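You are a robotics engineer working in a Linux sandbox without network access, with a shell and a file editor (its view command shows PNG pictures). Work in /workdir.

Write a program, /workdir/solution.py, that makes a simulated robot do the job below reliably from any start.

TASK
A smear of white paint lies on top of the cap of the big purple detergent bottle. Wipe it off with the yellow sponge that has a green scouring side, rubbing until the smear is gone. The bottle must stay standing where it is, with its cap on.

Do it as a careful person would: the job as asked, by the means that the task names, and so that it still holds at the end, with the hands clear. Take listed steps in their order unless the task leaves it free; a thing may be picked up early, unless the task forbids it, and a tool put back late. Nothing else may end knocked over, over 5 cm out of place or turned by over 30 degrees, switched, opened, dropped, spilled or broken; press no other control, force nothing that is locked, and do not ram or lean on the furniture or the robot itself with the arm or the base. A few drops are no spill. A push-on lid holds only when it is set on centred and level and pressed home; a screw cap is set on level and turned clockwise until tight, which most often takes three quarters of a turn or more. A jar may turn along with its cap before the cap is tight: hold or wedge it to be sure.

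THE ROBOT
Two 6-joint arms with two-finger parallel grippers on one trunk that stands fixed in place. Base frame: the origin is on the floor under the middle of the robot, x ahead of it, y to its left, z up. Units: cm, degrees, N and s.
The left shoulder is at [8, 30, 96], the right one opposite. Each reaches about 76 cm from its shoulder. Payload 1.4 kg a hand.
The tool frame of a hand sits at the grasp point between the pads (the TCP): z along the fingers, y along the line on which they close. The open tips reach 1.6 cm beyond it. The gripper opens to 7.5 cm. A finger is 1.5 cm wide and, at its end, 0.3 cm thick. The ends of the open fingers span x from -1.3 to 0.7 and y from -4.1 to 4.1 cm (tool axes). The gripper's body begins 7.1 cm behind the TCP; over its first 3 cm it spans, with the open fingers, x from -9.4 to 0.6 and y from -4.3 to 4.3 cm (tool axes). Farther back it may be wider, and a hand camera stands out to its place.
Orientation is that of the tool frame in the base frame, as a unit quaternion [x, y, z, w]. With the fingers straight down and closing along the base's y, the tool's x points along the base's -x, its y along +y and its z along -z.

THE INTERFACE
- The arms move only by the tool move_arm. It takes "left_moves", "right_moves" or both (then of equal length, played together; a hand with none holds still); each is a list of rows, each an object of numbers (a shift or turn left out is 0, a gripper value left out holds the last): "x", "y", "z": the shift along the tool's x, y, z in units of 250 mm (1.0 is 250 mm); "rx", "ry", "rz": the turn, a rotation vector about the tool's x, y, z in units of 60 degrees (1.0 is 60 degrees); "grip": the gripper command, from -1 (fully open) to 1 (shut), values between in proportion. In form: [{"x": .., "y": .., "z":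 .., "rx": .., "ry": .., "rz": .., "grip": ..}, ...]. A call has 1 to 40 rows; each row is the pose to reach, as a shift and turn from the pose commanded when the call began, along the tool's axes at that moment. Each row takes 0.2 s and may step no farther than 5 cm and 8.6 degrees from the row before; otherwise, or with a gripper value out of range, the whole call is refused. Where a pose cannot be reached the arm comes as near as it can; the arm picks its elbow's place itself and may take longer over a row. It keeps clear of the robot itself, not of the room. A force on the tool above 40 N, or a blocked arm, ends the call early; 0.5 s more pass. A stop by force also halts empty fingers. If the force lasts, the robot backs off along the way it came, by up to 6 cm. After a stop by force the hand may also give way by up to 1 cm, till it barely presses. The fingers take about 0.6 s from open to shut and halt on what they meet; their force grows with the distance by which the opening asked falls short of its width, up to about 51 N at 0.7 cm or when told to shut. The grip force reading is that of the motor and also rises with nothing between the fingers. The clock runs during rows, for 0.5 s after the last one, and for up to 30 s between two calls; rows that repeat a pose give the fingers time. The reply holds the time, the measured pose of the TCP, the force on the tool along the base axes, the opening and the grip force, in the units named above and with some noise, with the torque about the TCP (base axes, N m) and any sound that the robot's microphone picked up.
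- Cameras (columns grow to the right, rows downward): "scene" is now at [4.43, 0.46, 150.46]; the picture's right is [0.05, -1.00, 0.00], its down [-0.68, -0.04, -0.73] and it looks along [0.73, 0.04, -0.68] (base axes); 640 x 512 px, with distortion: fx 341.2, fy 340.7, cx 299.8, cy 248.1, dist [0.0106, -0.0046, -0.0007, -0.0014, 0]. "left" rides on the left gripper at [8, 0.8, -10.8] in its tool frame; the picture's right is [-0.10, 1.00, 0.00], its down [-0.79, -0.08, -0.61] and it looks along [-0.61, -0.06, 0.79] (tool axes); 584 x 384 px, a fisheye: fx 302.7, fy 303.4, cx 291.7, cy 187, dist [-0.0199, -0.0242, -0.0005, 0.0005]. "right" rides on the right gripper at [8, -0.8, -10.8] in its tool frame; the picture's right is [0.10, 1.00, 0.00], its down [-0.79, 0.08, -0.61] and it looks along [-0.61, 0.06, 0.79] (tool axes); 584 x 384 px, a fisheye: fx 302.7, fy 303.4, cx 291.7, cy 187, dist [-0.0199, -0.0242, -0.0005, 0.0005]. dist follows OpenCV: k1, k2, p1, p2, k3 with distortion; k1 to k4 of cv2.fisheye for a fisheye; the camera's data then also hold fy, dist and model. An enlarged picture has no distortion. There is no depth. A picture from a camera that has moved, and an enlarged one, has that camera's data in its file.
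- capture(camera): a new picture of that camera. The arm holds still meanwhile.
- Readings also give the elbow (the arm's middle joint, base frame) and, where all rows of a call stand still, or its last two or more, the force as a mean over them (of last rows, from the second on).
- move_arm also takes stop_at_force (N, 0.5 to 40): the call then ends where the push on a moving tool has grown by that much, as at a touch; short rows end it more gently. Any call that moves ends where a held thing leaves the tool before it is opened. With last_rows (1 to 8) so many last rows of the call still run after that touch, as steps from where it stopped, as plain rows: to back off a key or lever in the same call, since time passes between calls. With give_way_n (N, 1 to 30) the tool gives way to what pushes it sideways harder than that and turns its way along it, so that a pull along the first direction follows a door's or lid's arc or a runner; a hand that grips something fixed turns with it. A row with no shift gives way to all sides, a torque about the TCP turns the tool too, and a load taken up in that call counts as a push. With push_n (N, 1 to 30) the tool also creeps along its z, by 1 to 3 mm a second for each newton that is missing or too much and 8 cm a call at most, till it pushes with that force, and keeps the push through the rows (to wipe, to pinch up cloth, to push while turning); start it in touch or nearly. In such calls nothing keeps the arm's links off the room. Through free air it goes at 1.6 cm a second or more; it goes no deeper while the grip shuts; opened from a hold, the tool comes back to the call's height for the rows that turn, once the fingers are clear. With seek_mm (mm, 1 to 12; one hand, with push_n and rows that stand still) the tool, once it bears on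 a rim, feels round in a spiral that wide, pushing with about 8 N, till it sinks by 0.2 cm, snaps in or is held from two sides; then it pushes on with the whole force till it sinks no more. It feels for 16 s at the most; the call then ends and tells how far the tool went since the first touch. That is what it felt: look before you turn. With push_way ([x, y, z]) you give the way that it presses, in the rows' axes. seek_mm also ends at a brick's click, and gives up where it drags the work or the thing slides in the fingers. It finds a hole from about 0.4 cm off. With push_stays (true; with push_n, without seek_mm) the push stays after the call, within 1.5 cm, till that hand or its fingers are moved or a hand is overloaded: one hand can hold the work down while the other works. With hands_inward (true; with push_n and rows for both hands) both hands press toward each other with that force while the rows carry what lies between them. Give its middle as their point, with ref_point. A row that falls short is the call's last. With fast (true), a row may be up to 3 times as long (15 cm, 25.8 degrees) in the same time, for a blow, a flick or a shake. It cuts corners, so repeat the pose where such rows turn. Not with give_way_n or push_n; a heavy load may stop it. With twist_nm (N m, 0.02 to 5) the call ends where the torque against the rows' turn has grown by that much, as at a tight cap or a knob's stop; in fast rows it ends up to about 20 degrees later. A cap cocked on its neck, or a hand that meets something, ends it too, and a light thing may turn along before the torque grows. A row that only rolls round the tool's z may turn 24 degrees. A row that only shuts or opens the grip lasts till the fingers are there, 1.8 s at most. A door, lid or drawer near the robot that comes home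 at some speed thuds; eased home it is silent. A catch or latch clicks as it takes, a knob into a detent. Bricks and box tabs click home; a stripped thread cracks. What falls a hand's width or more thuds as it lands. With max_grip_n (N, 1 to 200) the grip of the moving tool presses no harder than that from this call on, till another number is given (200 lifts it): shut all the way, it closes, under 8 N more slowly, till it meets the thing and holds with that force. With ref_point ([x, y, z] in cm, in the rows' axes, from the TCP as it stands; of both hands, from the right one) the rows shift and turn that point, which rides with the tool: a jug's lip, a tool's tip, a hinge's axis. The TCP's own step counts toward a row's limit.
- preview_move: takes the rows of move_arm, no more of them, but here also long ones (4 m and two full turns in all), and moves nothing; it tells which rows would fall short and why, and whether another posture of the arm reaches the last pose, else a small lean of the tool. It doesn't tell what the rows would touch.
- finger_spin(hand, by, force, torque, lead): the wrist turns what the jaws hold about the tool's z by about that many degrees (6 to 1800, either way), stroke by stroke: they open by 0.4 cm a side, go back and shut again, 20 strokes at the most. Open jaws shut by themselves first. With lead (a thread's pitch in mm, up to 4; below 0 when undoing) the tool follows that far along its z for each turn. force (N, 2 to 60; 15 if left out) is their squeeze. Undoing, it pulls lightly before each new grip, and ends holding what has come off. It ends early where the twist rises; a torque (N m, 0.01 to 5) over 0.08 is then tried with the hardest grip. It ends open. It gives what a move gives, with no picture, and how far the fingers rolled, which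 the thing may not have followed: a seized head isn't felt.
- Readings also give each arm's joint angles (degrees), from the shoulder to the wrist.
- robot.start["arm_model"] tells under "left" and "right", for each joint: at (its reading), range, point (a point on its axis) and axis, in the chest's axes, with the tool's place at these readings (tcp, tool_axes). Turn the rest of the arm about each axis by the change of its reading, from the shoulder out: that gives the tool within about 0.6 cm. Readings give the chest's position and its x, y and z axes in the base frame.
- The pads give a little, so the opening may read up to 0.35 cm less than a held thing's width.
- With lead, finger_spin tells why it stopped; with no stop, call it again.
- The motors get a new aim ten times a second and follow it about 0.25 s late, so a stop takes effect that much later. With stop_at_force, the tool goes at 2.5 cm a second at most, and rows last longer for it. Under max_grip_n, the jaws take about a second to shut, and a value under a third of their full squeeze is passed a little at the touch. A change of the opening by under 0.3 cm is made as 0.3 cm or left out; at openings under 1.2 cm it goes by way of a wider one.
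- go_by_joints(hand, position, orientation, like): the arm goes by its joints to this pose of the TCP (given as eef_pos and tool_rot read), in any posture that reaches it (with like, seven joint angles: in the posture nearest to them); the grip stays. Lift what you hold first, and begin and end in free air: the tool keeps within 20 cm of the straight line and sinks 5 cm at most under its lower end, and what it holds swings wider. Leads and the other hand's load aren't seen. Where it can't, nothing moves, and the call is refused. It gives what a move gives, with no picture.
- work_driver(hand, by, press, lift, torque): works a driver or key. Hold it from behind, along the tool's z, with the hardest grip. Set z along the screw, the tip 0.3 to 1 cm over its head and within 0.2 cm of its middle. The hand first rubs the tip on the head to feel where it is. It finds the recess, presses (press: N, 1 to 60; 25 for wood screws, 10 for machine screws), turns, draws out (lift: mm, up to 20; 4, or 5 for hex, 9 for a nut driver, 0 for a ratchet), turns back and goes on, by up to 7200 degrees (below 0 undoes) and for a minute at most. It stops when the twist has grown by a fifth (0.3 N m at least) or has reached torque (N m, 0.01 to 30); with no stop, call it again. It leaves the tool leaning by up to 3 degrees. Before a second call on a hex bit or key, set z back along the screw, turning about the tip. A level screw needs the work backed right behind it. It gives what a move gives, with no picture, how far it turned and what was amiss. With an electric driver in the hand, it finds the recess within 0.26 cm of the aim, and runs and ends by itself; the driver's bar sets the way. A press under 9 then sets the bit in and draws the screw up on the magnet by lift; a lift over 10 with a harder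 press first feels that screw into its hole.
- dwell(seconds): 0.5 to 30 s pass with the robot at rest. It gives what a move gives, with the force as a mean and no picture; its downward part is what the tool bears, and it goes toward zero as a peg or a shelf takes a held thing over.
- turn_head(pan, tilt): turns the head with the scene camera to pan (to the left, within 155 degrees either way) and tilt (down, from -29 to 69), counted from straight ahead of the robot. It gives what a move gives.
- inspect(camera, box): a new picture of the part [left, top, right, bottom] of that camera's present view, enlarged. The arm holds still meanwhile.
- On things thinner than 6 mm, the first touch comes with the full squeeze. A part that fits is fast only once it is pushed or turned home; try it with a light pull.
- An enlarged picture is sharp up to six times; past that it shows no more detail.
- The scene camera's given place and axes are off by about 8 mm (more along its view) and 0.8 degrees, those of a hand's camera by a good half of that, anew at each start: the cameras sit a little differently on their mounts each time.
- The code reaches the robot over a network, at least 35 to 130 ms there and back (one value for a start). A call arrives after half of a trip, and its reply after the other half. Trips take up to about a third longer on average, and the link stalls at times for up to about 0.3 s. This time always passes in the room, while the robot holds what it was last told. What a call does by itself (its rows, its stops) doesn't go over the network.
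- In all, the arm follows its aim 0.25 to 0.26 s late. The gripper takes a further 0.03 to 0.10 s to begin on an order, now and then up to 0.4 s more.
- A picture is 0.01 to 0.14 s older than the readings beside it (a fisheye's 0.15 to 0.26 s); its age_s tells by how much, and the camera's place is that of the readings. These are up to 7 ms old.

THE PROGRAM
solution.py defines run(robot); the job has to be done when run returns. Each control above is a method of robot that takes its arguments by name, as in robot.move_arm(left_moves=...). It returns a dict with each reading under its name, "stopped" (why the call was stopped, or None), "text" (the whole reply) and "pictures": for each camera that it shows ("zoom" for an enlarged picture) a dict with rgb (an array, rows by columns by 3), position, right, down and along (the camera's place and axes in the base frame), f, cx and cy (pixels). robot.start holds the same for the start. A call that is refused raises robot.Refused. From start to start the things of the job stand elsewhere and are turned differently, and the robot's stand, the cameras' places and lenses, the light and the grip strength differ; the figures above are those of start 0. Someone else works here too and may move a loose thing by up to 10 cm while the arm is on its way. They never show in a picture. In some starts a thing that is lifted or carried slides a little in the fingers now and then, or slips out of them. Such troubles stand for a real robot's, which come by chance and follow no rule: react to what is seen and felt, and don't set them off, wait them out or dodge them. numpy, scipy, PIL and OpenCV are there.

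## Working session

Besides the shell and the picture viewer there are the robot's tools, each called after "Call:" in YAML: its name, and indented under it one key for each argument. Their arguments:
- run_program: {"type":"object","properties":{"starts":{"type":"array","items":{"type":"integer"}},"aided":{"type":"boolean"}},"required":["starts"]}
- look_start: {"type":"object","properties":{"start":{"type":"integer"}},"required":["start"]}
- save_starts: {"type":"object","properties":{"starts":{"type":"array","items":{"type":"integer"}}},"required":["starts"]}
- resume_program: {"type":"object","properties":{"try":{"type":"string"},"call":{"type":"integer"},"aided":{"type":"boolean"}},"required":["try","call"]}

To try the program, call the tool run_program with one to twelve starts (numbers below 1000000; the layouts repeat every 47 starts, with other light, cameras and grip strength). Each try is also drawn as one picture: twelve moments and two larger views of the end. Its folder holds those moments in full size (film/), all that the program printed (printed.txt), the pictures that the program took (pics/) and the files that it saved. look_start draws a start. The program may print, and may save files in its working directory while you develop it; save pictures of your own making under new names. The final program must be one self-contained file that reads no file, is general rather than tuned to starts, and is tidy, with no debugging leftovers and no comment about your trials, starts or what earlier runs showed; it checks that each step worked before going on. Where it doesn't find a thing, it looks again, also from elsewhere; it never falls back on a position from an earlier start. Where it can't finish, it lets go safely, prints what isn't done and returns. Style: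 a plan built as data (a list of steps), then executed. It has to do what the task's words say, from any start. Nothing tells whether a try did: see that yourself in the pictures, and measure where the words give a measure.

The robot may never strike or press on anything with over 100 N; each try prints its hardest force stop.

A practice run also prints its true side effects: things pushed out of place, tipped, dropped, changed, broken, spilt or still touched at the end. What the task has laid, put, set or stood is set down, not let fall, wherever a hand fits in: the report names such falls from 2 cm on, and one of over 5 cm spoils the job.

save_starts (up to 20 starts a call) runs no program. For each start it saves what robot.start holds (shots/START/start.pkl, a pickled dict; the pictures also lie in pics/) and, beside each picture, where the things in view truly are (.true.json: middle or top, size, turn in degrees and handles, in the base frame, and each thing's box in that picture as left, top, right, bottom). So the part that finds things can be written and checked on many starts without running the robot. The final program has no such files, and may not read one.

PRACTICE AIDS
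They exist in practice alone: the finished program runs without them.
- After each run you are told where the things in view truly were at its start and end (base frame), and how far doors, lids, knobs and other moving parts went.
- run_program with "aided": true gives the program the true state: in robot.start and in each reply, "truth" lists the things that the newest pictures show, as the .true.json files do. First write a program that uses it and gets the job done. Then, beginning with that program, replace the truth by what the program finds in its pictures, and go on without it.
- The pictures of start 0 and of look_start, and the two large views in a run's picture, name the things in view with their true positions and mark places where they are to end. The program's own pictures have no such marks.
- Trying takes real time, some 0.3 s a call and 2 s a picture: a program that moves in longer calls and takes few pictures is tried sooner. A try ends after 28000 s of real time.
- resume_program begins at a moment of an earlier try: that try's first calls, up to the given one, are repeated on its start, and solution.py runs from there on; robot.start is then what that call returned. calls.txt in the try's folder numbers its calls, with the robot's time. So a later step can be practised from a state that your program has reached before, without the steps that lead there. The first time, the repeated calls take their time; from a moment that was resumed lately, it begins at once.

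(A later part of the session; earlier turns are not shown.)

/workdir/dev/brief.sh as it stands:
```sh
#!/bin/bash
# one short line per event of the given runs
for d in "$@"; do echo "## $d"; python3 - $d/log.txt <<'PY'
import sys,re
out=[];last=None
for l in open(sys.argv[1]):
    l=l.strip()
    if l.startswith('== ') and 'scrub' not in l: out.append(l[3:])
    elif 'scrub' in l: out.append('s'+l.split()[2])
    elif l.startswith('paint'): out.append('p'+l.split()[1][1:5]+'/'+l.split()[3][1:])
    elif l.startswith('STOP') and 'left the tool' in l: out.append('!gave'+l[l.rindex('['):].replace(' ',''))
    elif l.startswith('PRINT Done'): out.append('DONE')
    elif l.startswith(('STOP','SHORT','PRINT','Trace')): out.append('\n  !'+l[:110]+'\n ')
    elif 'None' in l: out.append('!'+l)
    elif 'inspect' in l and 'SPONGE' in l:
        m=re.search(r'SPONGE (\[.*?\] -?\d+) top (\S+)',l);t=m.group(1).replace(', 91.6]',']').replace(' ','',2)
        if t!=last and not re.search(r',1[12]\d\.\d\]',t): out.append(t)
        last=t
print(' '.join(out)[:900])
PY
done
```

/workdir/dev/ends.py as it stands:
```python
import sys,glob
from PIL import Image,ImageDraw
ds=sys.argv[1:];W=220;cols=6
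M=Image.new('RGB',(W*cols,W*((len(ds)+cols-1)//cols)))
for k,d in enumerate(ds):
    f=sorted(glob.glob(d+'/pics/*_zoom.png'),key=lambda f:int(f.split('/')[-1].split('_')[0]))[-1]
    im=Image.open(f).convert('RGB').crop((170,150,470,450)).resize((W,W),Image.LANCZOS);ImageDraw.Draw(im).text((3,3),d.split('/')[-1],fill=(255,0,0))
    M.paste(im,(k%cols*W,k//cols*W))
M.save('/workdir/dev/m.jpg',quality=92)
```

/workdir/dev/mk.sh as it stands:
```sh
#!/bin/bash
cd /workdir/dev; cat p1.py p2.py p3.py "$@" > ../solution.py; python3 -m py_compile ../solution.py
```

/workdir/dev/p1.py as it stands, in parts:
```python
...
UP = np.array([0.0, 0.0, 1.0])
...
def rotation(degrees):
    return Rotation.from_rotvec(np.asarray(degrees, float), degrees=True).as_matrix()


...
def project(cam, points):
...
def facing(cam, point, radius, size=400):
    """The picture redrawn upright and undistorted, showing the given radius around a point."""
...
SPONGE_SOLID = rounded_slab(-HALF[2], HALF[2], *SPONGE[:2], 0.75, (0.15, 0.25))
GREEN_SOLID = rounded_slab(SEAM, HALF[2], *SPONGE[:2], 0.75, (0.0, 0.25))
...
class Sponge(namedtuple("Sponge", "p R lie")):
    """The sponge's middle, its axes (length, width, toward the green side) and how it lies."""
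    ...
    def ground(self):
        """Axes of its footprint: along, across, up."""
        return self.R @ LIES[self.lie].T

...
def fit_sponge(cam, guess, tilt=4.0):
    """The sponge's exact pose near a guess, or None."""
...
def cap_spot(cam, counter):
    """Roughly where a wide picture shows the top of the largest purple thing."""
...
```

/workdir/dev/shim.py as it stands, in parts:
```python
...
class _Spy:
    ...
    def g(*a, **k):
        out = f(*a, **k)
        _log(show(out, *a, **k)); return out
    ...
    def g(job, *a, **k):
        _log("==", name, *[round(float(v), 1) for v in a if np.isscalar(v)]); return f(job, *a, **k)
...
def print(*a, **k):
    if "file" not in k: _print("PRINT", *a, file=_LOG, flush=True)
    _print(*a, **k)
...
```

Call:
run_program:
  starts: [10007,20011,30013,40031,50021,60017,70001,80021,90001,123457,654321,987654]

```text
start 10007: the program ran to its end; ended at 157 s after 103 calls; force stops 0; side effects: none; picture: runs/027_start10007/film.png
truly, at the start (base frame, cm): sponge middle [46.1, 10.8, 91.6]; canvas patch middle [56.7, -32.7, 90.1], its own corners [[64.5, -41.0, 90.7], [65.0, -25.4, 90.1], [49.3, -24.7, 90.2], [48.8, -40.4, 90.1]], 100% lying open; laundry detergent middle [55.0, -10.0, 104.1], turned 90.0 degrees; dye bottle middle [54.0, 13.8, 56.2], turned -92.0 degrees; mixing dish middle [71.0, 2.0, 91.0], turned 90.0 degrees; acrylic paints drawer middle [58.9, -55.5, 70.3], slid to 0.0 (shut 0.0, open 35.0); lid middle [55.0, -10.0, 116.6], turned 90.0 degrees
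truly, at the end (base frame, cm): sponge middle [46.2, 10.0, 91.6]; canvas patch middle [56.7, -32.7, 90.1], its own corners [[64.5, -41.0, 90.7], [65.0, -25.4, 90.1], [49.3, -24.7, 90.2], [48.8, -40.4, 90.1]], 100% lying open; laundry detergent middle [57.1, -11.9, 104.1], turned 101.0 degrees; lid middle [57.1, -11.9, 116.6], turned 101.0 degrees; acrylic paints drawer middle [58.9, -55.5, 70.3], slid to 0.0 (shut 0.0, open 35.0); teaspoon middle [75.0, -18.0, 90.7], turned 90.0 degrees
truly, parts that move: acrylic paints drawer slides from 0 (shut) to 350 (open) mm: 0 at the start, 0 to 0 on the way, 0 at the end; dyes cupboard door turns from 0 (shut) to 100 (open) degrees: 0 at the start, 0 to 0 on the way, 0 at the end
Done: the cap is clean and the sponge is put back.

start 20011: the program ran to its end; ended at 174 s after 118 calls; force stops 0; side effects: none; picture: runs/027_start20011/film.png
truly, at the start (base frame, cm): sponge middle [62.3, 14.6, 91.6]; canvas patch middle [61.7, -32.7, 90.1], its own corners [[69.5, -41.0, 90.7], [70.0, -25.4, 90.1], [54.3, -24.7, 90.2], [53.8, -40.4, 90.1]], 100% lying open; laundry detergent middle [60.0, -10.0, 104.1], turned 90.0 degrees; acrylic paints drawer middle [63.9, -55.5, 70.3], slid to 0.0 (shut 0.0, open 35.0); lid middle [60.0, -10.0, 116.6], turned 90.0 degrees; dye bottle middle [59.0, 13.8, 56.2], turned -92.0 degrees; teaspoon middle [80.0, -18.0, 90.7], turned 90.0 degrees
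truly, at the end (base frame, cm): sponge middle [62.7, 14.1, 91.6]; canvas patch middle [61.7, -32.7, 90.1], its own corners [[69.5, -41.0, 90.7], [70.0, -25.4, 90.1], [54.3, -24.7, 90.2], [53.8, -40.4, 90.1]], 100% lying open; laundry detergent middle [60.0, -10.0, 104.1], turned 90.0 degrees; lid middle [60.0, -10.0, 116.6], turned 90.0 degrees
truly, parts that move: acrylic paints drawer slides from 0 (shut) to 350 (open) mm: 0 at the start, 0 to 0 on the way, 0 at the end; small spray bottle trigger turns from 0 (shut) to 20 (open) degrees: -0 at the start, -0 to -0 on the way, -0 at the end; dyes cupboard door turns from 0 (shut) to 100 (open) degrees: 0 at the start, 0 to 0 on the way, 0 at the end
Done: the cap is clean and the sponge is put back.

start 30013: the program ran to its end; ended at 130 s after 90 calls; force stops 0; side effects: none; picture: runs/027_start30013/film.png
truly, at the start (base frame, cm): sponge middle [51.4, 11.4, 91.6]; canvas patch middle [61.7, -32.7, 90.1], its own corners [[69.5, -41.0, 90.7], [70.0, -25.4, 90.1], [54.3, -24.7, 90.2], [53.8, -40.4, 90.1]], 100% lying open; laundry detergent middle [60.0, -10.0, 104.1], turned 90.0 degrees; acrylic paints drawer middle [63.9, -55.5, 70.3], slid to 0.0 (shut 0.0, open 35.0); lid middle [60.0, -10.0, 116.6], turned 90.0 degrees; dye bottle middle [59.0, 13.8, 56.2], turned -92.0 degrees; teaspoon middle [80.0, -18.0, 90.7], turned 90.0 degrees
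truly, at the end (base frame, cm): sponge middle [51.6, 11.5, 91.6]; canvas patch middle [61.7, -32.7, 90.1], its own corners [[69.5, -41.0, 90.7], [70.0, -25.4, 90.1], [54.3, -24.7, 90.2], [53.8, -40.4, 90.1]], 100% lying open; laundry detergent middle [60.0, -10.0, 104.1], turned 90.0 degrees; lid middle [60.0, -10.0, 116.6], turned 90.0 degrees
truly, parts that move: acrylic paints drawer slides from 0 (shut) to 350 (open) mm: 0 at the start, 0 to 0 on the way, 0 at the end; dyes cupboard door turns from 0 (shut) to 100 (open) degrees: 0 at the start, 0 to 0 on the way, 0 at the end
Done: the cap is clean and the sponge is put back.

start 40031: the program ran to its end; ended at 139 s after 91 calls; force stops 0; side effects: none; picture: runs/027_start40031/film.png
truly, at the start (base frame, cm): sponge middle [50.3, 10.3, 91.6]; canvas patch middle [61.7, -37.7, 90.1], its own corners [[69.5, -46.0, 90.7], [70.0, -30.4, 90.1], [54.3, -29.7, 90.2], [53.8, -45.4, 90.1]], 100% lying open; laundry detergent middle [60.0, -15.0, 104.1], turned 90.0 degrees; lid middle [60.0, -15.0, 116.6], turned 90.0 degrees; teaspoon middle [80.0, -23.0, 90.7], turned 90.0 degrees; acrylic paints drawer middle [63.9, -60.5, 70.3], slid to 0.0 (shut 0.0, open 35.0); dye bottle middle [59.0, 8.8, 56.2], turned -92.0 degrees
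truly, at the end (base frame, cm): sponge middle [49.8, 10.5, 91.6]; canvas patch middle [61.7, -37.7, 90.1], its own corners [[69.5, -46.0, 90.7], [70.0, -30.4, 90.1], [54.3, -29.7, 90.2], [53.8, -45.4, 90.1]], 100% lying open; laundry detergent middle [60.0, -15.0, 104.1], turned 90.0 degrees; lid middle [60.0, -15.0, 116.6], turned 90.0 degrees
truly, parts that move: acrylic paints drawer slides from 0 (shut) to 350 (open) mm: 0 at the start, 0 to 0 on the way, 0 at the end; dyes cupboard door turns from 0 (shut) to 100 (open) degrees: 0 at the start, 0 to 0 on the way, 0 at the end
Done: the cap is clean and the sponge is put back.

start 50021: the program ran to its end; ended at 175 s after 120 calls; force stops 0; side effects: none; picture: runs/027_start50021/film.png
truly, at the start (base frame, cm): sponge middle [57.6, 13.5, 91.6]; canvas patch middle [61.7, -27.7, 90.1], its own corners [[69.5, -36.0, 90.7], [70.0, -20.4, 90.1], [54.3, -19.7, 90.2], [53.8, -35.4, 90.1]], 100% lying open; laundry detergent middle [60.0, -5.0, 104.1], turned 90.0 degrees; acrylic paints drawer middle [63.9, -50.5, 70.3], slid to 0.0 (shut 0.0, open 35.0); dye bottle middle [59.0, 18.8, 56.2], turned -92.0 degrees; lid middle [60.0, -5.0, 116.6], turned 90.0 degrees; mixing dish middle [76.0, 7.0, 91.0], turned 90.0 degrees; teaspoon middle [80.0, -13.0, 90.7], turned 90.0 degrees
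truly, at the end (base frame, cm): sponge middle [58.7, 13.1, 91.6]; canvas patch middle [61.7, -27.7, 90.1], its own corners [[69.5, -36.0, 90.7], [70.0, -20.4, 90.1], [54.3, -19.7, 90.2], [53.8, -35.4, 90.1]], 100% lying open; laundry detergent middle [60.0, -5.0, 104.1], turned 90.0 degrees; lid middle [60.0, -5.0, 116.6], turned 90.0 degrees
truly, parts that move: acrylic paints drawer slides from 0 (shut) to 350 (open) mm: 0 at the start, 0 to 0 on the way, 0 at the end; small spray bottle trigger turns from 0 (shut) to 20 (open) degrees: -0 at the start, -0 to -0 on the way, -0 at the end; dyes cupboard door turns from 0 (shut) to 100 (open) degrees: 0 at the start, 0 to 0 on the way, 0 at the end
Done: the cap is clean and the sponge is put back.

start 60017: the program ran to its end; ended at 139 s after 91 calls; force stops 0; side effects: none; picture: runs/027_start60017/film.png
truly, at the start (base frame, cm): sponge middle [47.7, 5.6, 91.6]; canvas patch middle [56.7, -32.7, 90.1], its own corners [[64.5, -41.0, 90.7], [65.0, -25.4, 90.1], [49.3, -24.7, 90.2], [48.8, -40.4, 90.1]], 100% lying open; laundry detergent middle [55.0, -10.0, 104.1], turned 90.0 degrees; dye bottle middle [54.0, 13.8, 56.2], turned -92.0 degrees; mixing dish middle [71.0, 2.0, 91.0], turned 90.0 degrees; acrylic paints drawer middle [58.9, -55.5, 70.3], slid to 0.0 (shut 0.0, open 35.0); lid middle [55.0, -10.0, 116.6], turned 90.0 degrees
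truly, at the end (base frame, cm): sponge middle [48.1, 5.5, 91.6]; canvas patch middle [56.7, -32.7, 90.1], its own corners [[64.5, -41.0, 90.7], [65.0, -25.4, 90.1], [49.3, -24.7, 90.2], [48.8, -40.4, 90.1]], 100% lying open; laundry detergent middle [55.0, -10.0, 104.1], turned 90.0 degrees; lid middle [55.0, -10.0, 116.6], turned 90.0 degrees; acrylic paints drawer middle [58.9, -55.5, 70.3], slid to 0.0 (shut 0.0, open 35.0); teaspoon middle [75.0, -18.0, 90.7], turned 90.0 degrees
truly, parts that move: acrylic paints drawer slides from 0 (shut) to 350 (open) mm: 0 at the start, 0 to 0 on the way, 0 at the end; dyes cupboard door turns from 0 (shut) to 100 (open) degrees: 0 at the start, 0 to 0 on the way, 0 at the end; small spray bottle trigger turns from 0 (shut) to 20 (open) degrees: -0 at the start, -0 to -0 on the way, -0 at the end
Done: the cap is clean and the sponge is put back.

start 70001: the program ran to its end; ended at 134 s after 90 calls; force stops 0; side effects: none; picture: runs/027_start70001/film.png
truly, at the start (base frame, cm): sponge middle [62.8, 7.7, 91.6]; canvas patch middle [61.7, -37.7, 90.1], its own corners [[69.5, -46.0, 90.7], [70.0, -30.4, 90.1], [54.3, -29.7, 90.2], [53.8, -45.4, 90.1]], 100% lying open; laundry detergent middle [60.0, -15.0, 104.1], turned 90.0 degrees; lid middle [60.0, -15.0, 116.6], turned 90.0 degrees; teaspoon middle [80.0, -23.0, 90.7], turned 90.0 degrees; acrylic paints drawer middle [63.9, -60.5, 70.3], slid to 0.0 (shut 0.0, open 35.0)
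truly, at the end (base frame, cm): sponge middle [62.9, 7.6, 91.6]; canvas patch middle [61.7, -37.7, 90.1], its own corners [[69.5, -46.0, 90.7], [70.0, -30.4, 90.1], [54.3, -29.7, 90.2], [53.8, -45.4, 90.1]], 100% lying open; laundry detergent middle [60.0, -15.0, 104.1], turned 90.0 degrees; lid middle [60.0, -15.0, 116.6], turned 90.0 degrees
truly, parts that move: acrylic paints drawer slides from 0 (shut) to 350 (open) mm: 0 at the start, 0 to 0 on the way, 0 at the end; small spray bottle trigger turns from 0 (shut) to 20 (open) degrees: -0 at the start, -0 to -0 on the way, -0 at the end; dyes cupboard door turns from 0 (shut) to 100 (open) degrees: 0 at the start, 0 to 0 on the way, 0 at the end
Done: the cap is clean and the sponge is put back.

start 80021: the program ran to its end; ended at 137 s after 90 calls; force stops 0; side effects: none; picture: runs/027_start80021/film.png
truly, at the start (base frame, cm): sponge middle [51.4, 11.4, 91.6]; canvas patch middle [61.7, -32.7, 90.1], its own corners [[69.5, -41.0, 90.7], [70.0, -25.4, 90.1], [54.3, -24.7, 90.2], [53.8, -40.4, 90.1]], 100% lying open; laundry detergent middle [60.0, -10.0, 104.1], turned 90.0 degrees; acrylic paints drawer middle [63.9, -55.5, 70.3], slid to 0.0 (shut 0.0, open 35.0); lid middle [60.0, -10.0, 116.6], turned 90.0 degrees; dye bottle middle [59.0, 13.8, 56.2], turned -92.0 degrees; teaspoon middle [80.0, -18.0, 90.7], turned 90.0 degrees
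truly, at the end (base frame, cm): sponge middle [51.9, 11.9, 91.6]; canvas patch middle [61.7, -32.7, 90.1], its own corners [[69.5, -41.0, 90.7], [70.0, -25.4, 90.1], [54.3, -24.7, 90.2], [53.8, -40.4, 90.1]], 100% lying open; laundry detergent middle [60.0, -10.0, 104.1], turned 90.0 degrees; lid middle [60.0, -10.0, 116.6], turned 90.0 degrees; acrylic paints drawer middle [63.9, -55.5, 70.3], slid to 0.0 (shut 0.0, open 35.0)
truly, parts that move: acrylic paints drawer slides from 0 (shut) to 350 (open) mm: 0 at the start, 0 to 0 on the way, 0 at the end; small spray bottle trigger turns from 0 (shut) to 20 (open) degrees: -0 at the start, -0 to -0 on the way, -0 at the end; dyes cupboard door turns from 0 (shut) to 100 (open) degrees: 0 at the start, 0 to 0 on the way, 0 at the end
Done: the cap is clean and the sponge is put back.

start 90001: the program ran to its end; ended at 171 s after 118 calls; force stops 0; side effects: none; picture: runs/027_start90001/film.png
truly, at the start (base frame, cm): sponge middle [46.1, 10.8, 91.6]; canvas patch middle [56.7, -32.7, 90.1], its own corners [[64.5, -41.0, 90.7], [65.0, -25.4, 90.1], [49.3, -24.7, 90.2], [48.8, -40.4, 90.1]], 100% lying open; laundry detergent middle [55.0, -10.0, 104.1], turned 90.0 degrees; dye bottle middle [54.0, 13.8, 56.2], turned -92.0 degrees; acrylic paints drawer middle [58.9, -55.5, 70.3], slid to 0.0 (shut 0.0, open 35.0); mixing dish middle [71.0, 2.0, 91.0], turned 90.0 degrees; lid middle [55.0, -10.0, 116.6], turned 90.0 degrees
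truly, at the end (base frame, cm): sponge middle [46.1, 10.5, 91.6]; canvas patch middle [56.7, -32.7, 90.1], its own corners [[64.5, -41.0, 90.7], [65.0, -25.4, 90.1], [49.3, -24.7, 90.2], [48.8, -40.4, 90.1]], 100% lying open; laundry detergent middle [55.0, -10.0, 104.1], turned 90.0 degrees; lid middle [55.0, -10.0, 116.6], turned 90.0 degrees; acrylic paints drawer middle [58.9, -55.5, 70.3], slid to 0.0 (shut 0.0, open 35.0)
truly, parts that move: acrylic paints drawer slides from 0 (shut) to 350 (open) mm: 0 at the start, 0 to 0 on the way, 0 at the end; dyes cupboard door turns from 0 (shut) to 100 (open) degrees: 0 at the start, 0 to 0 on the way, 0 at the end
Done: the cap is clean and the sponge is put back.

start 123457: the program ran to its end; ended at 155 s after 106 calls; force stops 0; side effects: none; picture: runs/027_start123457/film.png
truly, at the start (base frame, cm): sponge middle [68.8, 14.9, 91.6]; canvas patch middle [66.7, -32.7, 90.1], its own corners [[74.5, -41.0, 90.7], [75.0, -25.4, 90.1], [59.3, -24.7, 90.2], [58.8, -40.4, 90.1]], 100% lying open; laundry detergent middle [65.0, -10.0, 104.1], turned 90.0 degrees; acrylic paints drawer middle [68.9, -55.5, 70.3], slid to 0.0 (shut 0.0, open 35.0); lid middle [65.0, -10.0, 116.6], turned 90.0 degrees
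truly, at the end (base frame, cm): sponge middle [66.3, 16.1, 91.6]; canvas patch middle [66.7, -32.7, 90.1], its own corners [[74.5, -41.0, 90.7], [75.0, -25.4, 90.1], [59.3, -24.7, 90.2], [58.8, -40.4, 90.1]], 100% lying open; laundry detergent middle [65.0, -10.0, 104.1], turned 90.0 degrees; lid middle [65.0, -10.0, 116.6], turned 90.0 degrees
truly, parts that move: acrylic paints drawer slides from 0 (shut) to 350 (open) mm: 0 at the start, 0 to 0 on the way, 0 at the end; small spray bottle trigger turns from 0 (shut) to 20 (open) degrees: -0 at the start, -0 to -0 on the way, -0 at the end; dyes cupboard door turns from 0 (shut) to 100 (open) degrees: 0 at the start, 0 to 0 on the way, 0 at the end
Done: the cap is clean and the sponge is put back.

start 654321: the program ran to its end; ended at 41 s after 50 calls; force stops 0; side effects: sponge was laid on the spill, not wiped over it; picture: runs/027_start654321/film.png
truly, at the start (base frame, cm): sponge middle [50.3, 10.3, 91.6]; canvas patch middle [61.7, -37.7, 90.1], its own corners [[69.5, -46.0, 90.7], [70.0, -30.4, 90.1], [54.3, -29.7, 90.2], [53.8, -45.4, 90.1]], 100% lying open; laundry detergent middle [60.0, -15.0, 104.1], turned 90.0 degrees; lid middle [60.0, -15.0, 116.6], turned 90.0 degrees; teaspoon middle [80.0, -23.0, 90.7], turned 90.0 degrees; acrylic paints drawer middle [63.9, -60.5, 70.3], slid to 0.0 (shut 0.0, open 35.0); dye bottle middle [59.0, 8.8, 56.2], turned -92.0 degrees
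truly, at the end (base frame, cm): sponge middle [50.3, 10.3, 91.6]; canvas patch middle [61.7, -37.7, 90.1], its own corners [[69.5, -46.0, 90.7], [70.0, -30.4, 90.1], [54.3, -29.7, 90.2], [53.8, -45.4, 90.1]], 100% lying open; laundry detergent middle [60.0, -15.0, 104.1], turned 90.0 degrees; lid middle [60.0, -15.0, 116.6], turned 90.0 degrees
truly, parts that move: acrylic paints drawer slides from 0 (shut) to 350 (open) mm: 0 at the start, 0 to 0 on the way, 0 at the end
Could not bring the sponge to the edge: the left hand finds things moved
Could not bring the sponge to the edge: the left hand finds things moved
Could not bring the sponge to the edge: the left hand finds things moved
Could not bring the sponge to the edge: the left hand finds things moved
Not done: bring the sponge to the edge; take the sponge flat; carry the sponge over the cap; rub the paint off; lay the sponge down; confirm that the cap is clean

start 987654: the program ran to its end; ended at 174 s after 118 calls; force stops 0; side effects: none; picture: runs/027_start987654/film.png
truly, at the start (base frame, cm): sponge middle [46.1, 10.8, 91.6]; canvas patch middle [56.7, -32.7, 90.1], its own corners [[64.5, -41.0, 90.7], [65.0, -25.4, 90.1], [49.3, -24.7, 90.2], [48.8, -40.4, 90.1]], 100% lying open; laundry detergent middle [55.0, -10.0, 104.1], turned 90.0 degrees; dye bottle middle [54.0, 13.8, 56.2], turned -92.0 degrees; mixing dish middle [71.0, 2.0, 91.0], turned 90.0 degrees; acrylic paints drawer middle [58.9, -55.5, 70.3], slid to 0.0 (shut 0.0, open 35.0); lid middle [55.0, -10.0, 116.6], turned 90.0 degrees
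truly, at the end (base frame, cm): sponge middle [46.1, 10.6, 91.6]; canvas patch middle [56.7, -32.7, 90.1], its own corners [[64.5, -41.0, 90.7], [65.0, -25.4, 90.1], [49.3, -24.7, 90.2], [48.8, -40.4, 90.1]], 100% lying open; laundry detergent middle [55.0, -10.0, 104.1], turned 90.0 degrees; lid middle [55.0, -10.0, 116.6], turned 90.0 degrees; acrylic paints drawer middle [58.9, -55.5, 70.3], slid to 0.0 (shut 0.0, open 35.0); teaspoon middle [75.0, -18.0, 90.7], turned 90.0 degrees
truly, parts that move: acrylic paints drawer slides from 0 (shut) to 350 (open) mm: 0 at the start, 0 to 0 on the way, 0 at the end; dyes cupboard door turns from 0 (shut) to 100 (open) degrees: 0 at the start, 0 to 0 on the way, 0 at the end
Done: the cap is clean and the sponge is put back.
```

```bash
cd /workdir/runs; ../dev/brief.sh 027_* | sed 's/!gave\[[^]]*\]/!g/g' | cut -c1-220; python3 ../dev/ends.py 027_*
```

```text
## 027_start10007
p.945/.472 slide !g p.939/.449 s1.0 p.000/.048 s1.0 p.000/.043 lift_over !g slide p.000/.044 DONE
## 027_start123457
p.951/.474 slide lift_over p.949/.453 s1.0 p.000/.048 s1.0 p.000/.045 lift_over p.000/.045 DONE
## 027_start20011
p.952/.459 slide lift_over !g p.948/.437 s1.0 p.000/.051 s1.0 p.000/.043 lift_over !g slide p.000/.044 DONE
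## 027_start30013
p.935/.471 lift_over p.932/.449 s1.0 p.000/.050 s1.0 p.000/.048 lift_over p.000/.047 DONE
## 027_start40031
p.944/.468 lift_over !g !g p.939/.446 s1.0 p.000/.047 s1.0 p.000/.044 lift_over p.000/.044 DONE
## 027_start50021
p.943/.472 slide lift_over !g !g p.940/.453 s1.0 p.000/.053 s1.0 p.000/.051 lift_over slide p.000/.051 DONE
## 027_start60017
p.943/.467 lift_over p.938/.446 s1.0 p.000/.048 s1.0 p.000/.047 lift_over p.000/.047 DONE
## 027_start654321
p.945/.464 lift_over 
  !PRINT Could not bring the sponge to the edge: the left hand finds things moved
  withdraw p.940/.447 lift_over 
  !PRINT Could not bring the sponge to the edge: the left hand finds things moved
  withdraw p.936/.446 lift_over 
  !PRINT Could not bring the sponge to the edge: the left hand finds things moved
  withdraw p.941/.447 lift_over 
  !PRINT Could not bring the sponge to the edge: the left hand finds things moved
  withdraw 
  !PRINT Not done: bring the sponge to the edge; take the sponge flat; carry the sponge over the cap; rub the pai
 
## 027_start70001
p.933/.459 lift_over !g !g p.931/.437 s1.0 p.000/.048 s1.0 p.000/.045 lift_over !g p.000/.047 DONE
## 027_start80021
p.949/.475 lift_over p.946/.453 s1.0 p.000/.047 s1.0 p.000/.044 lift_over p.000/.046 DONE
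## 027_start90001
p.942/.463 slide lift_over !g !g p.936/.441 s1.0 p.000/.052 s1.0 p.000/.049 lift_over slide p.000/.050 DONE
## 027_start987654
p.938/.466 slide lift_over p.935/.444 s1.0 p.000/.049 s1.0 p.000/.049 lift_over slide p.000/.048 DONE
```

View /workdir/dev/m.jpg

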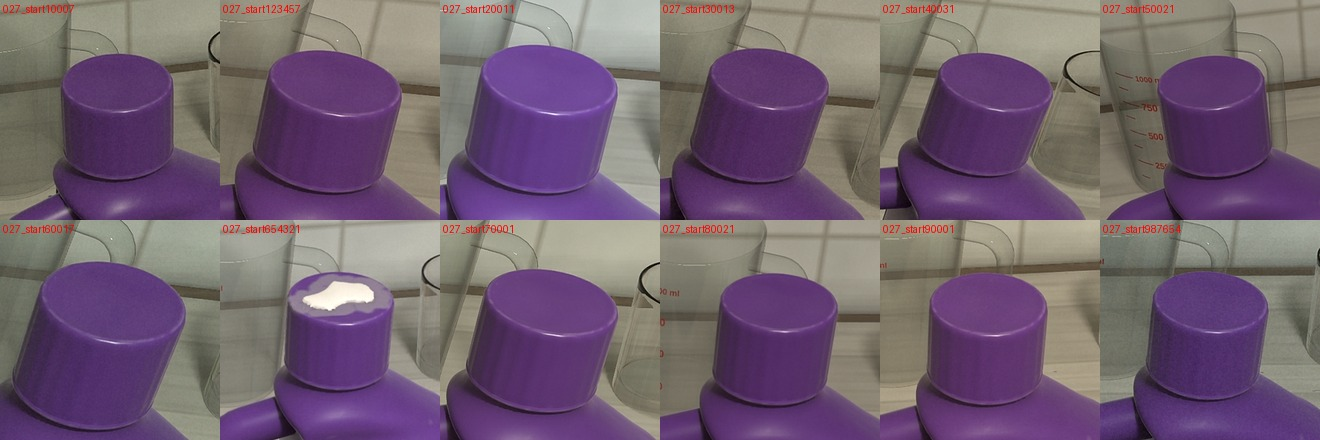

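```bash
cd /workdir/runs; grep -E 'fit_|relocate|play|swing' 027_start654321/log.txt | sed -n '1,22p' | cut -c1-140; echo; grep -E '====|fit_cap|fit_end|relocate|r play|r swing|STOP' 027_start10007/log.txt | awk '/==== survey/{s=1} /==== put_back/{s=0} s' | cut -c1-140
```

```text
     fit_mount [-0.2 -0.1 -0.7]
  [1] t2 l play goal[39.9 30.2 98. ] off[-0.  -0.  -0.4] rot[-0.   0.6  0.1] lag[-0.  -0.  -0.4] w7.49 g0.0 room2.5
  [2] t2 l swing goal[ 36.1  39.1 100.1] off[0. 0. 0.] rot[0. 0. 0.] lag[0. 0. 0.] w7.49 g0.1 room5.2
     fit_mount [-0.3 -0.1  0.3]
  [3] t4 r play goal[ 39.8 -30.   98. ] off[-0.1 -0.  -0.6] rot[-0.1  0.9 -0. ] lag[-0.1 -0.  -0.6] w7.49 g0.0 room2.5
  [4] t5 r swing goal[ 34.1 -34.1 100.1] off[0. 0. 0.] rot[0. 0. 0.] lag[0. 0. 0.] w7.49 g0.1 room5.5
     fit_sponge [52.2 10.6 90.6] h101.2 up[ 1.4 -0.6 57.3] green up
     fit_cap [ 61.7 -14.9 117.4]
     fit_edge [48.  -2.1 89. ]
  [11] t7 l swing goal[ 50.7  19.2 101.2] off[0. 0. 0.] rot[0. 0. 0.] lag[0. 0. 0.] w7.49 g0.1 room3.9
  [12] t9 l play goal[50.7 18.1 96.8] off[-0.2  0.1 -0.6] rot[ 0.2  1.1 -0.2] lag[-0.2  0.1 -0.6] w7.49 g0.0 room5.9
     fit_sponge [50.7  9.2 90.7] h95.3 up[ -2.7 -14.5  55.4] green up
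  [15] t12 l play goal[50.2 20.8 99.7] off[-0.2 -0.2 -0.7] rot[ 0.4  1.3 -0.2] lag[-0.2 -0.2 -0.7] w7.49 g0.0 room4.6
  [16] t13 l play goal[ 47.9  23.1 104.9] off[ 1.  -0.1 -0.9] rot[ 0.4 -0.8 -0.1] lag[ 1.  -0.1 -0.9] w7.49 g0.0 room0.2
  [17] t14 l swing goal[36.2 39.  99.9] off[0. 0. 0.] rot[0. 0. 0.] lag[0. 0. 0.] w7.49 g0.0 room5.2
     fit_sponge [52.2 10.6 90.6] h101.2 up[ 1.4 -0.5 57.3] green up
     fit_cap [ 61.6 -14.9 117.5]
  [22] t16 l swing goal[ 50.5  19.2 101.2] off[0. 0. 0.] rot[0. 0. 0.] lag[0. 0. 0.] w7.49 g0.1 room3.9
  [23] t18 l play goal[50.7 18.1 96.8] off[ 0.1  0.  -0.2] rot[-0.   0.3 -0.4] lag[ 0.1  0.  -0.2] w7.49 g0.1 room6.0
     fit_sponge [50.6  9.2 90.6] h93.9 up[ -2.7 -15.6  55.1] green up
  [26] t21 l play goal[50.2 20.8 99.7] off[-0.2 -0.1 -0.5] rot[ 0.3  0.9 -0.3] lag[-0.2 -0.1 -0.5] w7.49 g0.1 room4.6
  [27] t22 l play goal[ 47.9  23.1 104.9] off[ 1.4 -0.2 -0.7] rot[ 0.3 -1.5 -0.4] lag[ 1.4 -0.2 -0.7] w7.49 g0.1 room0.2

==== survey
     fit_cap [ 54.7 -10.8 119.2]
==== bring
     relocate by [-0.2 -1.2  1.5] offset[-1.  -1.5  0.9] tilt[ 2.5 -4.4 -1.7] pose[ 39.5   8.3 100.8]
==== take
  [25] t27 r swing goal[ 32.7  11.  102.4] off[0. 0. 0.] rot[0. 0. 0.] lag[0. 0. 0.] w7.51 g0.0 room5.3
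  [26] t28 r play goal[32.7 10.9 94.8] off[-0.   0.1  0.1] rot[0.2 0.1 0.1] lag[-0.   0.1  0.1] w7.51 g0.1 room5.1
  [27] t30 r play goal[34.2 10.9 94.8] off[-0.2 -0.3 -0.4] rot[-0.6  0.3 -0.3] lag[-0.2 -0.3 -0.4] w7.51 g0.0 room5.8
     fit_end [41.2 11.6 92.2]
     relocate by [-0.2 -0.5  0.3] offset[-0.2 -0.5  0.3] tilt[0. 0. 0.] pose[33.7 10.1 94.8]
  [29] t32 r play goal[37.2 11.  92.5] off[-0.   0.2  0.1] rot[ 0.3 -0.3  0.1] lag[-0.3 -0.1 -0.3] w7.51 g0.0 room7.2
     fit_end [40.9 11.3 92.5]
     relocate by [ 0.1 -0.2  0. ] offset[-0.2 -0.6  0.4] tilt[0. 0. 0.] pose[37.2 11.1 92.7]
  [31] t33 r play goal[38.7 11.1 91.8] off[-0.1 -0.2  0.1] rot[-0.1 -0.2 -0.2] lag[-0.4 -0.3 -0.2] w7.51 g0.2 room7.7
     fit_end [40.9 11.2 92.5]
     relocate by [ 0. -0.  0.] offset[-0.2 -0.6  0.4] tilt[0. 0. 0.] pose[38.6 10.9 91.9]
  [33] t36 r play goal[45.7 11.4 91.8] off[ 0.1 -0.   0.1] rot[0.4 0.  0.3] lag[-0.3 -0.3 -0.1] w7.51 g0.1 room10.3
  STOP stopped in row 1 (right hand): the held thing left the tool; the commanded pose is now the measured one [7.51, 0.1, 4.61, 8.7]
==== reach_cap
     fit_cap [ 54.6 -10.8 119.3]
  [37] t39 r play goal[45.8 11.3 95.9] off[-0.1 -0.2 -1.4] rot[-1.2  0.6 -0. ] lag[-0.1 -0.2 -1.4] w4.61 g8.3 room10.2
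  [38] t40 r play goal[ 45.8  11.3 105.9] off[ 0.1 -0.  -1.4] rot[-1.1  0.5 -0. ] lag[ 0.1 -0.  -1.4] w4.61 g9.2 room9.9
  [39] t43 r play goal[ 46.3  -3.3 125.1] off[ 0.3  0.3 -0.9] rot[-0.3  1.  -0.3] lag[ 0.3  0.3 -0.9] w4.61 g8.9 room9.2
  [40] t45 r play goal[ 49.9 -12.6 124.6] off[ 0.2  0.2 -0.5] rot[-0.3  1.  -0.5] lag[ 0.2  0.2 -0.5] w4.61 g8.4 room10.6
     fit_cap [ 55.7 -10.7 118.2]
     relocate by [-1.1 -0.   1. ] offset[-1.2 -0.7  1.4] tilt[0. 0. 0.] pose[ 49.1 -12.5 125.1]
  [42] t46 r play goal[ 52.3 -11.7 123.6] off[-0.6  0.   0.5] rot[ 0.3 -0.7  0.3] lag[-0.4  0.2  0. ] w4.61 g8.7 room10.4
     fit_cap [ 54.6 -10.7 119.3]
     relocate by [-0.  -0.1 -0. ] offset[-1.3 -0.8  1.4] tilt[0. 0. 0.] pose[ 51.6 -11.7 124. ]
==== rub
  [44] t48 r play goal[ 54.6 -10.8 123.1] off[ 0.1  0.  -0.1] rot[-0.2  0.2  0.3] lag[-0.3  0.2 -0. ] w4.61 g9.1 room8.9
  [45] t53 r play goal[ 54.6 -10.8 120.1] off[0.6 0.1 1.3] rot[ 0.7 -2.2  0.3] lag[0.2 0.3 1.3] w4.61 g8.8 room11.1
  [48] t79 r play goal[ 54.6 -10.8 120.1] off[ 0.4 -0.2  1.3] rot[-0.2 -2.  -0.3] lag[0.1 0.  1.3] w4.61 g9.0 room11.1
  [49] t80 r play goal[ 54.6 -10.8 124.1] off[ 0.3 -0.1  0. ] rot[-0.6 -0.4 -0. ] lag[-0.1  0.1  0. ] w4.61 g9.0 room8.2
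  [50] t82 r play goal[ 56.  -19.9 124.1] off[ 0.7  0.1 -0.4] rot[-0.   0.3 -0.1] lag[ 0.3  0.3 -0.4] w4.61 g8.7 room8.7
     fit_cap [ 54.2 -10.7 119.5]
  [53] t84 r play goal[ 54.6 -10.8 123.1] off[ 0.1 -0.1 -0.2] rot[-0.7  0.3  0.3] lag[-0.2  0.1 -0.2] w4.61 g8.8 room8.9
  [54] t89 r play goal[ 54.6 -10.8 120.1] off[0.7 0.  1.3] rot[ 0.3 -2.3  0.2] lag[0.3 0.2 1.3] w4.61 g9.1 room11.1
  [55] t98 r play goal[ 54.6 -10.8 120.1] off[ 0.4 -0.1  1.3] rot[ 0.2 -2.1 -0.2] lag[0.1 0.1 1.3] w4.61 g9.1 room11.1
  [56] t99 r play goal[ 54.6 -10.8 124.1] off[ 0.3 -0.1 -0.1] rot[-0.4 -0.5 -0. ] lag[-0.   0.1 -0. ] w4.61 g8.4 room8.2
  [57] t101 r play goal[ 56.  -19.9 124.1] off[ 0.8  0.  -0.2] rot[ 0.1  0.1 -0. ] lag[ 0.4  0.2 -0.1] w4.61 g8.7 room8.7
     fit_cap [ 54.2 -10.7 119.5]
==== lay_down
  [60] t102 r play goal[ 56.  -19.9 124.6] off[ 0.7  0.1 -0.8] rot[0.  0.7 0.1] lag[ 0.3  0.3 -0.8] w4.61 g9.0 room8.3
  [61] t104 r play goal[ 46.3  -3.3 125.1] off[ 0.7  0.1 -0.3] rot[-0.4 -0.3  0.6] lag[ 0.3  0.3 -0.3] w4.61 g8.6 room9.6
  [62] t106 r play goal[ 45.8  11.3 105.9] off[ 0.4 -0.5 -0.1] rot[-1.   0.2  0.4] lag[ 0.1 -0.3 -0.1] w4.61 g8.5 room9.9
  [63] t108 r play goal[45.8 11.3 95.9] off[ 0.6 -0.2  0.4] rot[-0.3 -0.3  0.3] lag[ 0.3 -0.   0.4] w4.61 g8.9 room10.8
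  [64] t110 r play goal[45.8 11.3 91.4] off[0.7 0.  1.6] rot[ 1.2 -1.4  0.3] lag[0.3 0.2 1.6] w4.61 g9.2 room10.8
  [66] t114 r play goal[35.6 10.9 91.4] off[ 0.5 -0.3 -0.6] rot[-0.5 -0.3  0.6] lag[ 0.1 -0.1 -0.6] w7.51 g0.1 room7.1
  [67] t116 r play goal[ 35.6  10.9 102.1] off[ 0.5 -0.4 -0.7] rot[-1.3  0.   0.4] lag[ 0.1 -0.2 -0.7] w7.51 g0.1 room7.1
  [68] t117 r swing goal[ 34.  -34.   99.5] off[0. 0. 0.] rot[0. 0. 0.] lag[0. 0. 0.] w7.51 g0.1 room6.8
```

```bash
cd /workdir/dev; cat data.py | head -30; cat > t13.py <<'E'
import sys,glob,json,numpy as np
from PIL import Image
exec(open('p1.py').read())
np.set_printoptions(precision=1,suppress=True)
def load(f):
    c=json.load(open(f[:-4]+'.json'));c={k:(np.array(v,float) if isinstance(v,list) else v) for k,v in c.items()};c['rgb']=np.array(Image.open(f).convert('RGB'));return c
if __name__=='__main__':
  for f in sorted(glob.glob('../runs/027_start10007/pics/*scene.png')):
    print(f[-13:],cap_spot(load(f),90.6))
E
python3 t13.py; awk '/==== put_back/{s=1} s' ../runs/027_start10007/log.txt | grep -E '==|play|swing|fit_sponge|way' | cut -c1-125; ls ../runs/027_start654321/pics/*left.png
```

```text
import pickle,json,glob,numpy as np,cv2
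from PIL import Image
def shot(s):
    st=pickle.load(open(f'/workdir/shots/{s}/start.pkl','rb'))
    return st,{x['name']:x for x in json.load(open(f'/workdir/shots/{s}/pics/000_scene.true.json'))['things']}
def pic(f):
    c=json.load(open(f[:-4]+'.json'));c={k:(np.array(v) if isinstance(v,list) else v) for k,v in c.items()}
    c['rgb']=np.array(Image.open(f).convert('RGB'));return c
def true_sponge(sp):
    c=np.array(sp['corners']);e=c[2]-c[1];e2=c[1]-c[0]
    if np.linalg.norm(e2[:2])>np.linalg.norm(e[:2]): e=e2
    return np.array(sp['centre']),(np.degrees(np.arctan2(e[1],e[0]))+90)%180-90
000_scene.png [ 54.7 -10.2 119.2]
006_scene.png [ 54.5 -10.4 119.2]
008_scene.png [ 54.5 -10.4 119.2]
010_scene.png [ 54.7 -10.2 119.2]
027_scene.png [ 54.6 -10.4 119.2]
041_scene.png [ 54.7 -10.3 119.2]
062_scene.png [ 54.8 -10.6 119.2]
071_scene.png [ 54.8 -10.5 119.2]
084_scene.png [ 56.8 -12.5 119.2]
103_scene.png [ 56.7 -12.6 119.2]
119_scene.png [ 56.7 -12.6 119.2]
121_scene.png [ 56.8 -12.4 119.2]
==== put_back
     fit_sponge [47.7 11.2 91.8] h2.2 up[ 0.3  0.6 57.3] green up
== lift_over
  [71] t119 l swing goal[ 40.7  10.8 101.9] off[0. 0. 0.] rot[0. 0. 0.] lag[0. 0. 0.] w7.51 g0.1 room13.1
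  [72] t121 l play goal[41.6 11.  98. ] off[-0.3 -0.1  0.6] rot[-0.1 -0.5  0.3] lag[-0.3 -0.1  0.6] w7.51 g0.1 room15.3
     fit_sponge [47.3 11.1 91.8] h2.1 up[-0.2  0.  57.3] green up
  [74] t122 l play goal[43.6 11.  95.8] off[0.2 0.1 0.1] rot[-0.2 -0.5  0.4] lag[-0.2  0.1  0.7] w7.51 g0.1 room15.7
     fit_sponge [47.6 11.1 91.7] h2.0 up[ 0.   0.1 57.3] green up
  [76] t124 l play goal[46.7 11.2 92.5] off[-0.4  0.3 -0.5] rot[0.5 0.8 0.1] lag[-0.6  0.4  0.3] w7.51 g0.0 room15.2
  [77] t125 l play goal[46.7 11.2 92.5] off[ 0.   0.1 -0.2] rot[0.  0.2 0. ] lag[-0.6  0.4  0.1] w7.51 g0.1 room14.9
  [79] t128 l play goal[46.9 11.1 96. ] off[-0.1  0.  -0.9] rot[ 0.4  0.7 -0.1] lag[-0.1  0.  -0.9] w4.49 g6.5 room13.5
  [80] t129 l play goal[45.6  9.4 96. ] off[-0.1  0.1  0.1] rot[-0.1  0.1 -0.5] lag[-0.1  0.1  0.1] w4.49 g7.0 room8.8
  [81] t131 l play goal[45.6  9.4 92.5] off[0.1 0.  0.4] rot[-0.5 -0.1 -0.1] lag[0.1 0.  0.4] w4.49 g6.9 room10.4
  [83] t134 l play goal[43.3  8.  95.4] off[-0.1  0.1 -0.9] rot[ 0.6  1.2 -0.3] lag[-0.1  0.1 -0.9] w7.51 g0.0 room9.7
  [84] t135 l play goal[ 41.5   7.  100.6] off[-0.1  0.1 -0.7] rot[ 0.6  1.2 -0.3] lag[-0.1  0.1 -0.7] w7.51 g0.1 room6.6
  [85] t137 l swing goal[36.3 39.1 99.8] off[0. 0. 0.] rot[0. 0. 0.] lag[0. 0. 0.] w7.51 g0.1 room4.2
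     fit_sponge [46.5  9.6 91.8] h29.2 up[ 0.3  0.7 57.3] green up
== slide
   way r0 t31 p0
  [88] t138 l swing goal[ 41.5  14.4 103.2] off[0. 0. 0.] rot[0. 0. 0.] lag[0. 0. 0.] w7.51 g0.1 room15.8
  [90] t141 l play goal[42.1 13.6 99.2] off[-0.4 -0.1  0.5] rot[-0.1 -0.4 -0. ] lag[-0.4 -0.1  0.5] w4.21 g0.0 room18.2
     fit_sponge [46.   9.1 91.7] h29.6 up[ 0.8 -1.9 57.3] green up
  [92] t143 l play goal[45.6 10.4 95.8] off[-0.2  0.4 -0.6] rot[0.4 0.9 0.2] lag[-0.6  0.3 -0.1] w4.21 g0.1 room16.2
  [93] t145 l play goal[45.6 10.4 92.8] off[ 0.8 -0.1  1.5] rot[-1.  -2.2 -0.1] lag[ 0.5 -0.2  2. ] w4.21 g0.1 room17.8
  [94] t148 l play goal[45.3 10.2 92.8] off[ 1.2 -0.5  1.4] rot[-2.1 -3.6 -0.7] lag[ 0.9 -0.7  1.9] w4.21 g0.1 room17.8
  [95] t150 l play goal[45.3 10.2 98.8] off[ 0.1  0.1 -1.4] rot[ 0.5  1.2 -0.1] lag[-0.3 -0.1 -0.9] w4.21 g0.1 room14.5
  [97] t153 l play goal[ 42.4  10.8 101.5] off[ 0.3  0.  -0.7] rot[-0.   0.5 -0.1] lag[-0.  -0.1 -0.2] w7.51 g0.1 room14.8
  [98] t154 l play goal[ 40.3  11.2 106.5] off[ 0.3  0.  -1.1] rot[ 0.3  1.3 -0.1] lag[-0.  -0.1 -0.6] w7.51 g0.2 room12.5
  [99] t156 l swing goal[ 35.9  39.  100.1] off[0. 0. 0.] rot[0. 0. 0.] lag[0. 0. 0.] w7.51 g0.1 room3.9
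     fit_sponge [46.5  9.1 91.8] h57.8 up[ 0.6  0.3 57.3] green up
==== verify
../runs/027_start654321/pics/000_left.png
../runs/027_start654321/pics/013_left.png
../runs/027_start654321/pics/025_left.png
../runs/027_start654321/pics/037_left.png
../runs/027_start654321/pics/049_left.png
```

```bash
cd /workdir; cat > solution.py <<'E'
def run(robot):
    print([robot.start[k] for k in ("right_eef_pos","right_tool_rot","right_joint angles")])
E
grep -E '^6[5-9] ' runs/027_start10007/calls.txt; cd dev; cat > t14.py <<'E'
exec(open('t13.py').read().split("if __name__")[0])
f='../runs/027_start654321/pics/013_left.png'
cam=load(f);g=Sponge(np.array([52.2,10.6,90.6]),rotation(101.2*UP),'green up')
for tilt in (4,1.5):
    s=fit_sponge(cam,g,tilt);print(s and (s.p,s.heading,s.ground[:,2]*57.3))
s=fit_sponge(cam,g,4)
v=facing(cam,g.p,8.5);im=v['rgb'].copy()
for solid in(SPONGE_SOLID,GREEN_SOLID):
    uv=project(v,solid@s.R.T+s.p).astype(np.int32);cv2.polylines(im,[cv2.convexHull(uv)],True,(255,0,0),1)
Image.fromarray(np.hstack([cv2.resize(cam['rgb'],(608,400)),im])).save('m.jpg')
E
python3 t14.py
```

```text
65 110.7 s move_arm
66 114.2 s move_arm
67 115.7 s move_arm
68 117.3 s go_by_joints
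69 117.4 s capture
(array([50.3,  9.5, 91.3]), 91.6855100669699, array([ -2.5, -14.5,  55.4]))
(array([50.1,  9.4, 91.3]), 88.8443176149805, array([ -2.7, -14.5,  55.4]))
```

Call:
resume_program:
  try: "027_start10007"
  call: 67

```text
start 10007: the program ran to its end; ended at 116 s after 0 calls; force stops 0; side effects: none; picture: runs/028_start10007/film.png
truly, at the start (base frame, cm): sponge middle [46.1, 10.8, 91.6]; canvas patch middle [56.7, -32.7, 90.1], its own corners [[64.5, -41.0, 90.7], [65.0, -25.4, 90.1], [49.3, -24.7, 90.2], [48.8, -40.4, 90.1]], 100% lying open; laundry detergent middle [55.0, -10.0, 104.1], turned 90.0 degrees; dye bottle middle [54.0, 13.8, 56.2], turned -92.0 degrees; mixing dish middle [71.0, 2.0, 91.0], turned 90.0 degrees; acrylic paints drawer middle [58.9, -55.5, 70.3], slid to 0.0 (shut 0.0, open 35.0); lid middle [55.0, -10.0, 116.6], turned 90.0 degrees
truly, at the end (base frame, cm): sponge middle [47.3, 12.1, 91.6]; laundry detergent middle [55.0, -10.0, 104.1], turned 90.0 degrees; lid middle [55.0, -10.0, 116.6], turned 90.0 degrees; mixing dish middle [71.0, 2.0, 91.0], turned 90.0 degrees
truly, parts that move: acrylic paints drawer slides from 0 (shut) to 350 (open) mm: 0 at the start, 0 to 0 on the way, 0 at the end; dyes cupboard door turns from 0 (shut) to 100 (open) degrees: 0 at the start, 0 to 0 on the way, 0 at the end
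[[37.39, 11.2, 100.03], [-0.023, 0.738, 0.011, 0.675], [69.4, 26.7, 0.0, 105.5, -29.4, 156.0, 10.9]]
```

View /workdir/dev/m.jpg

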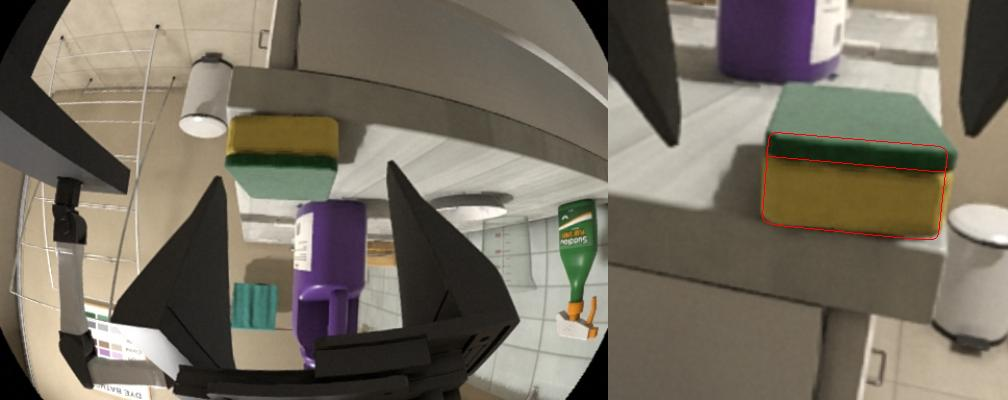

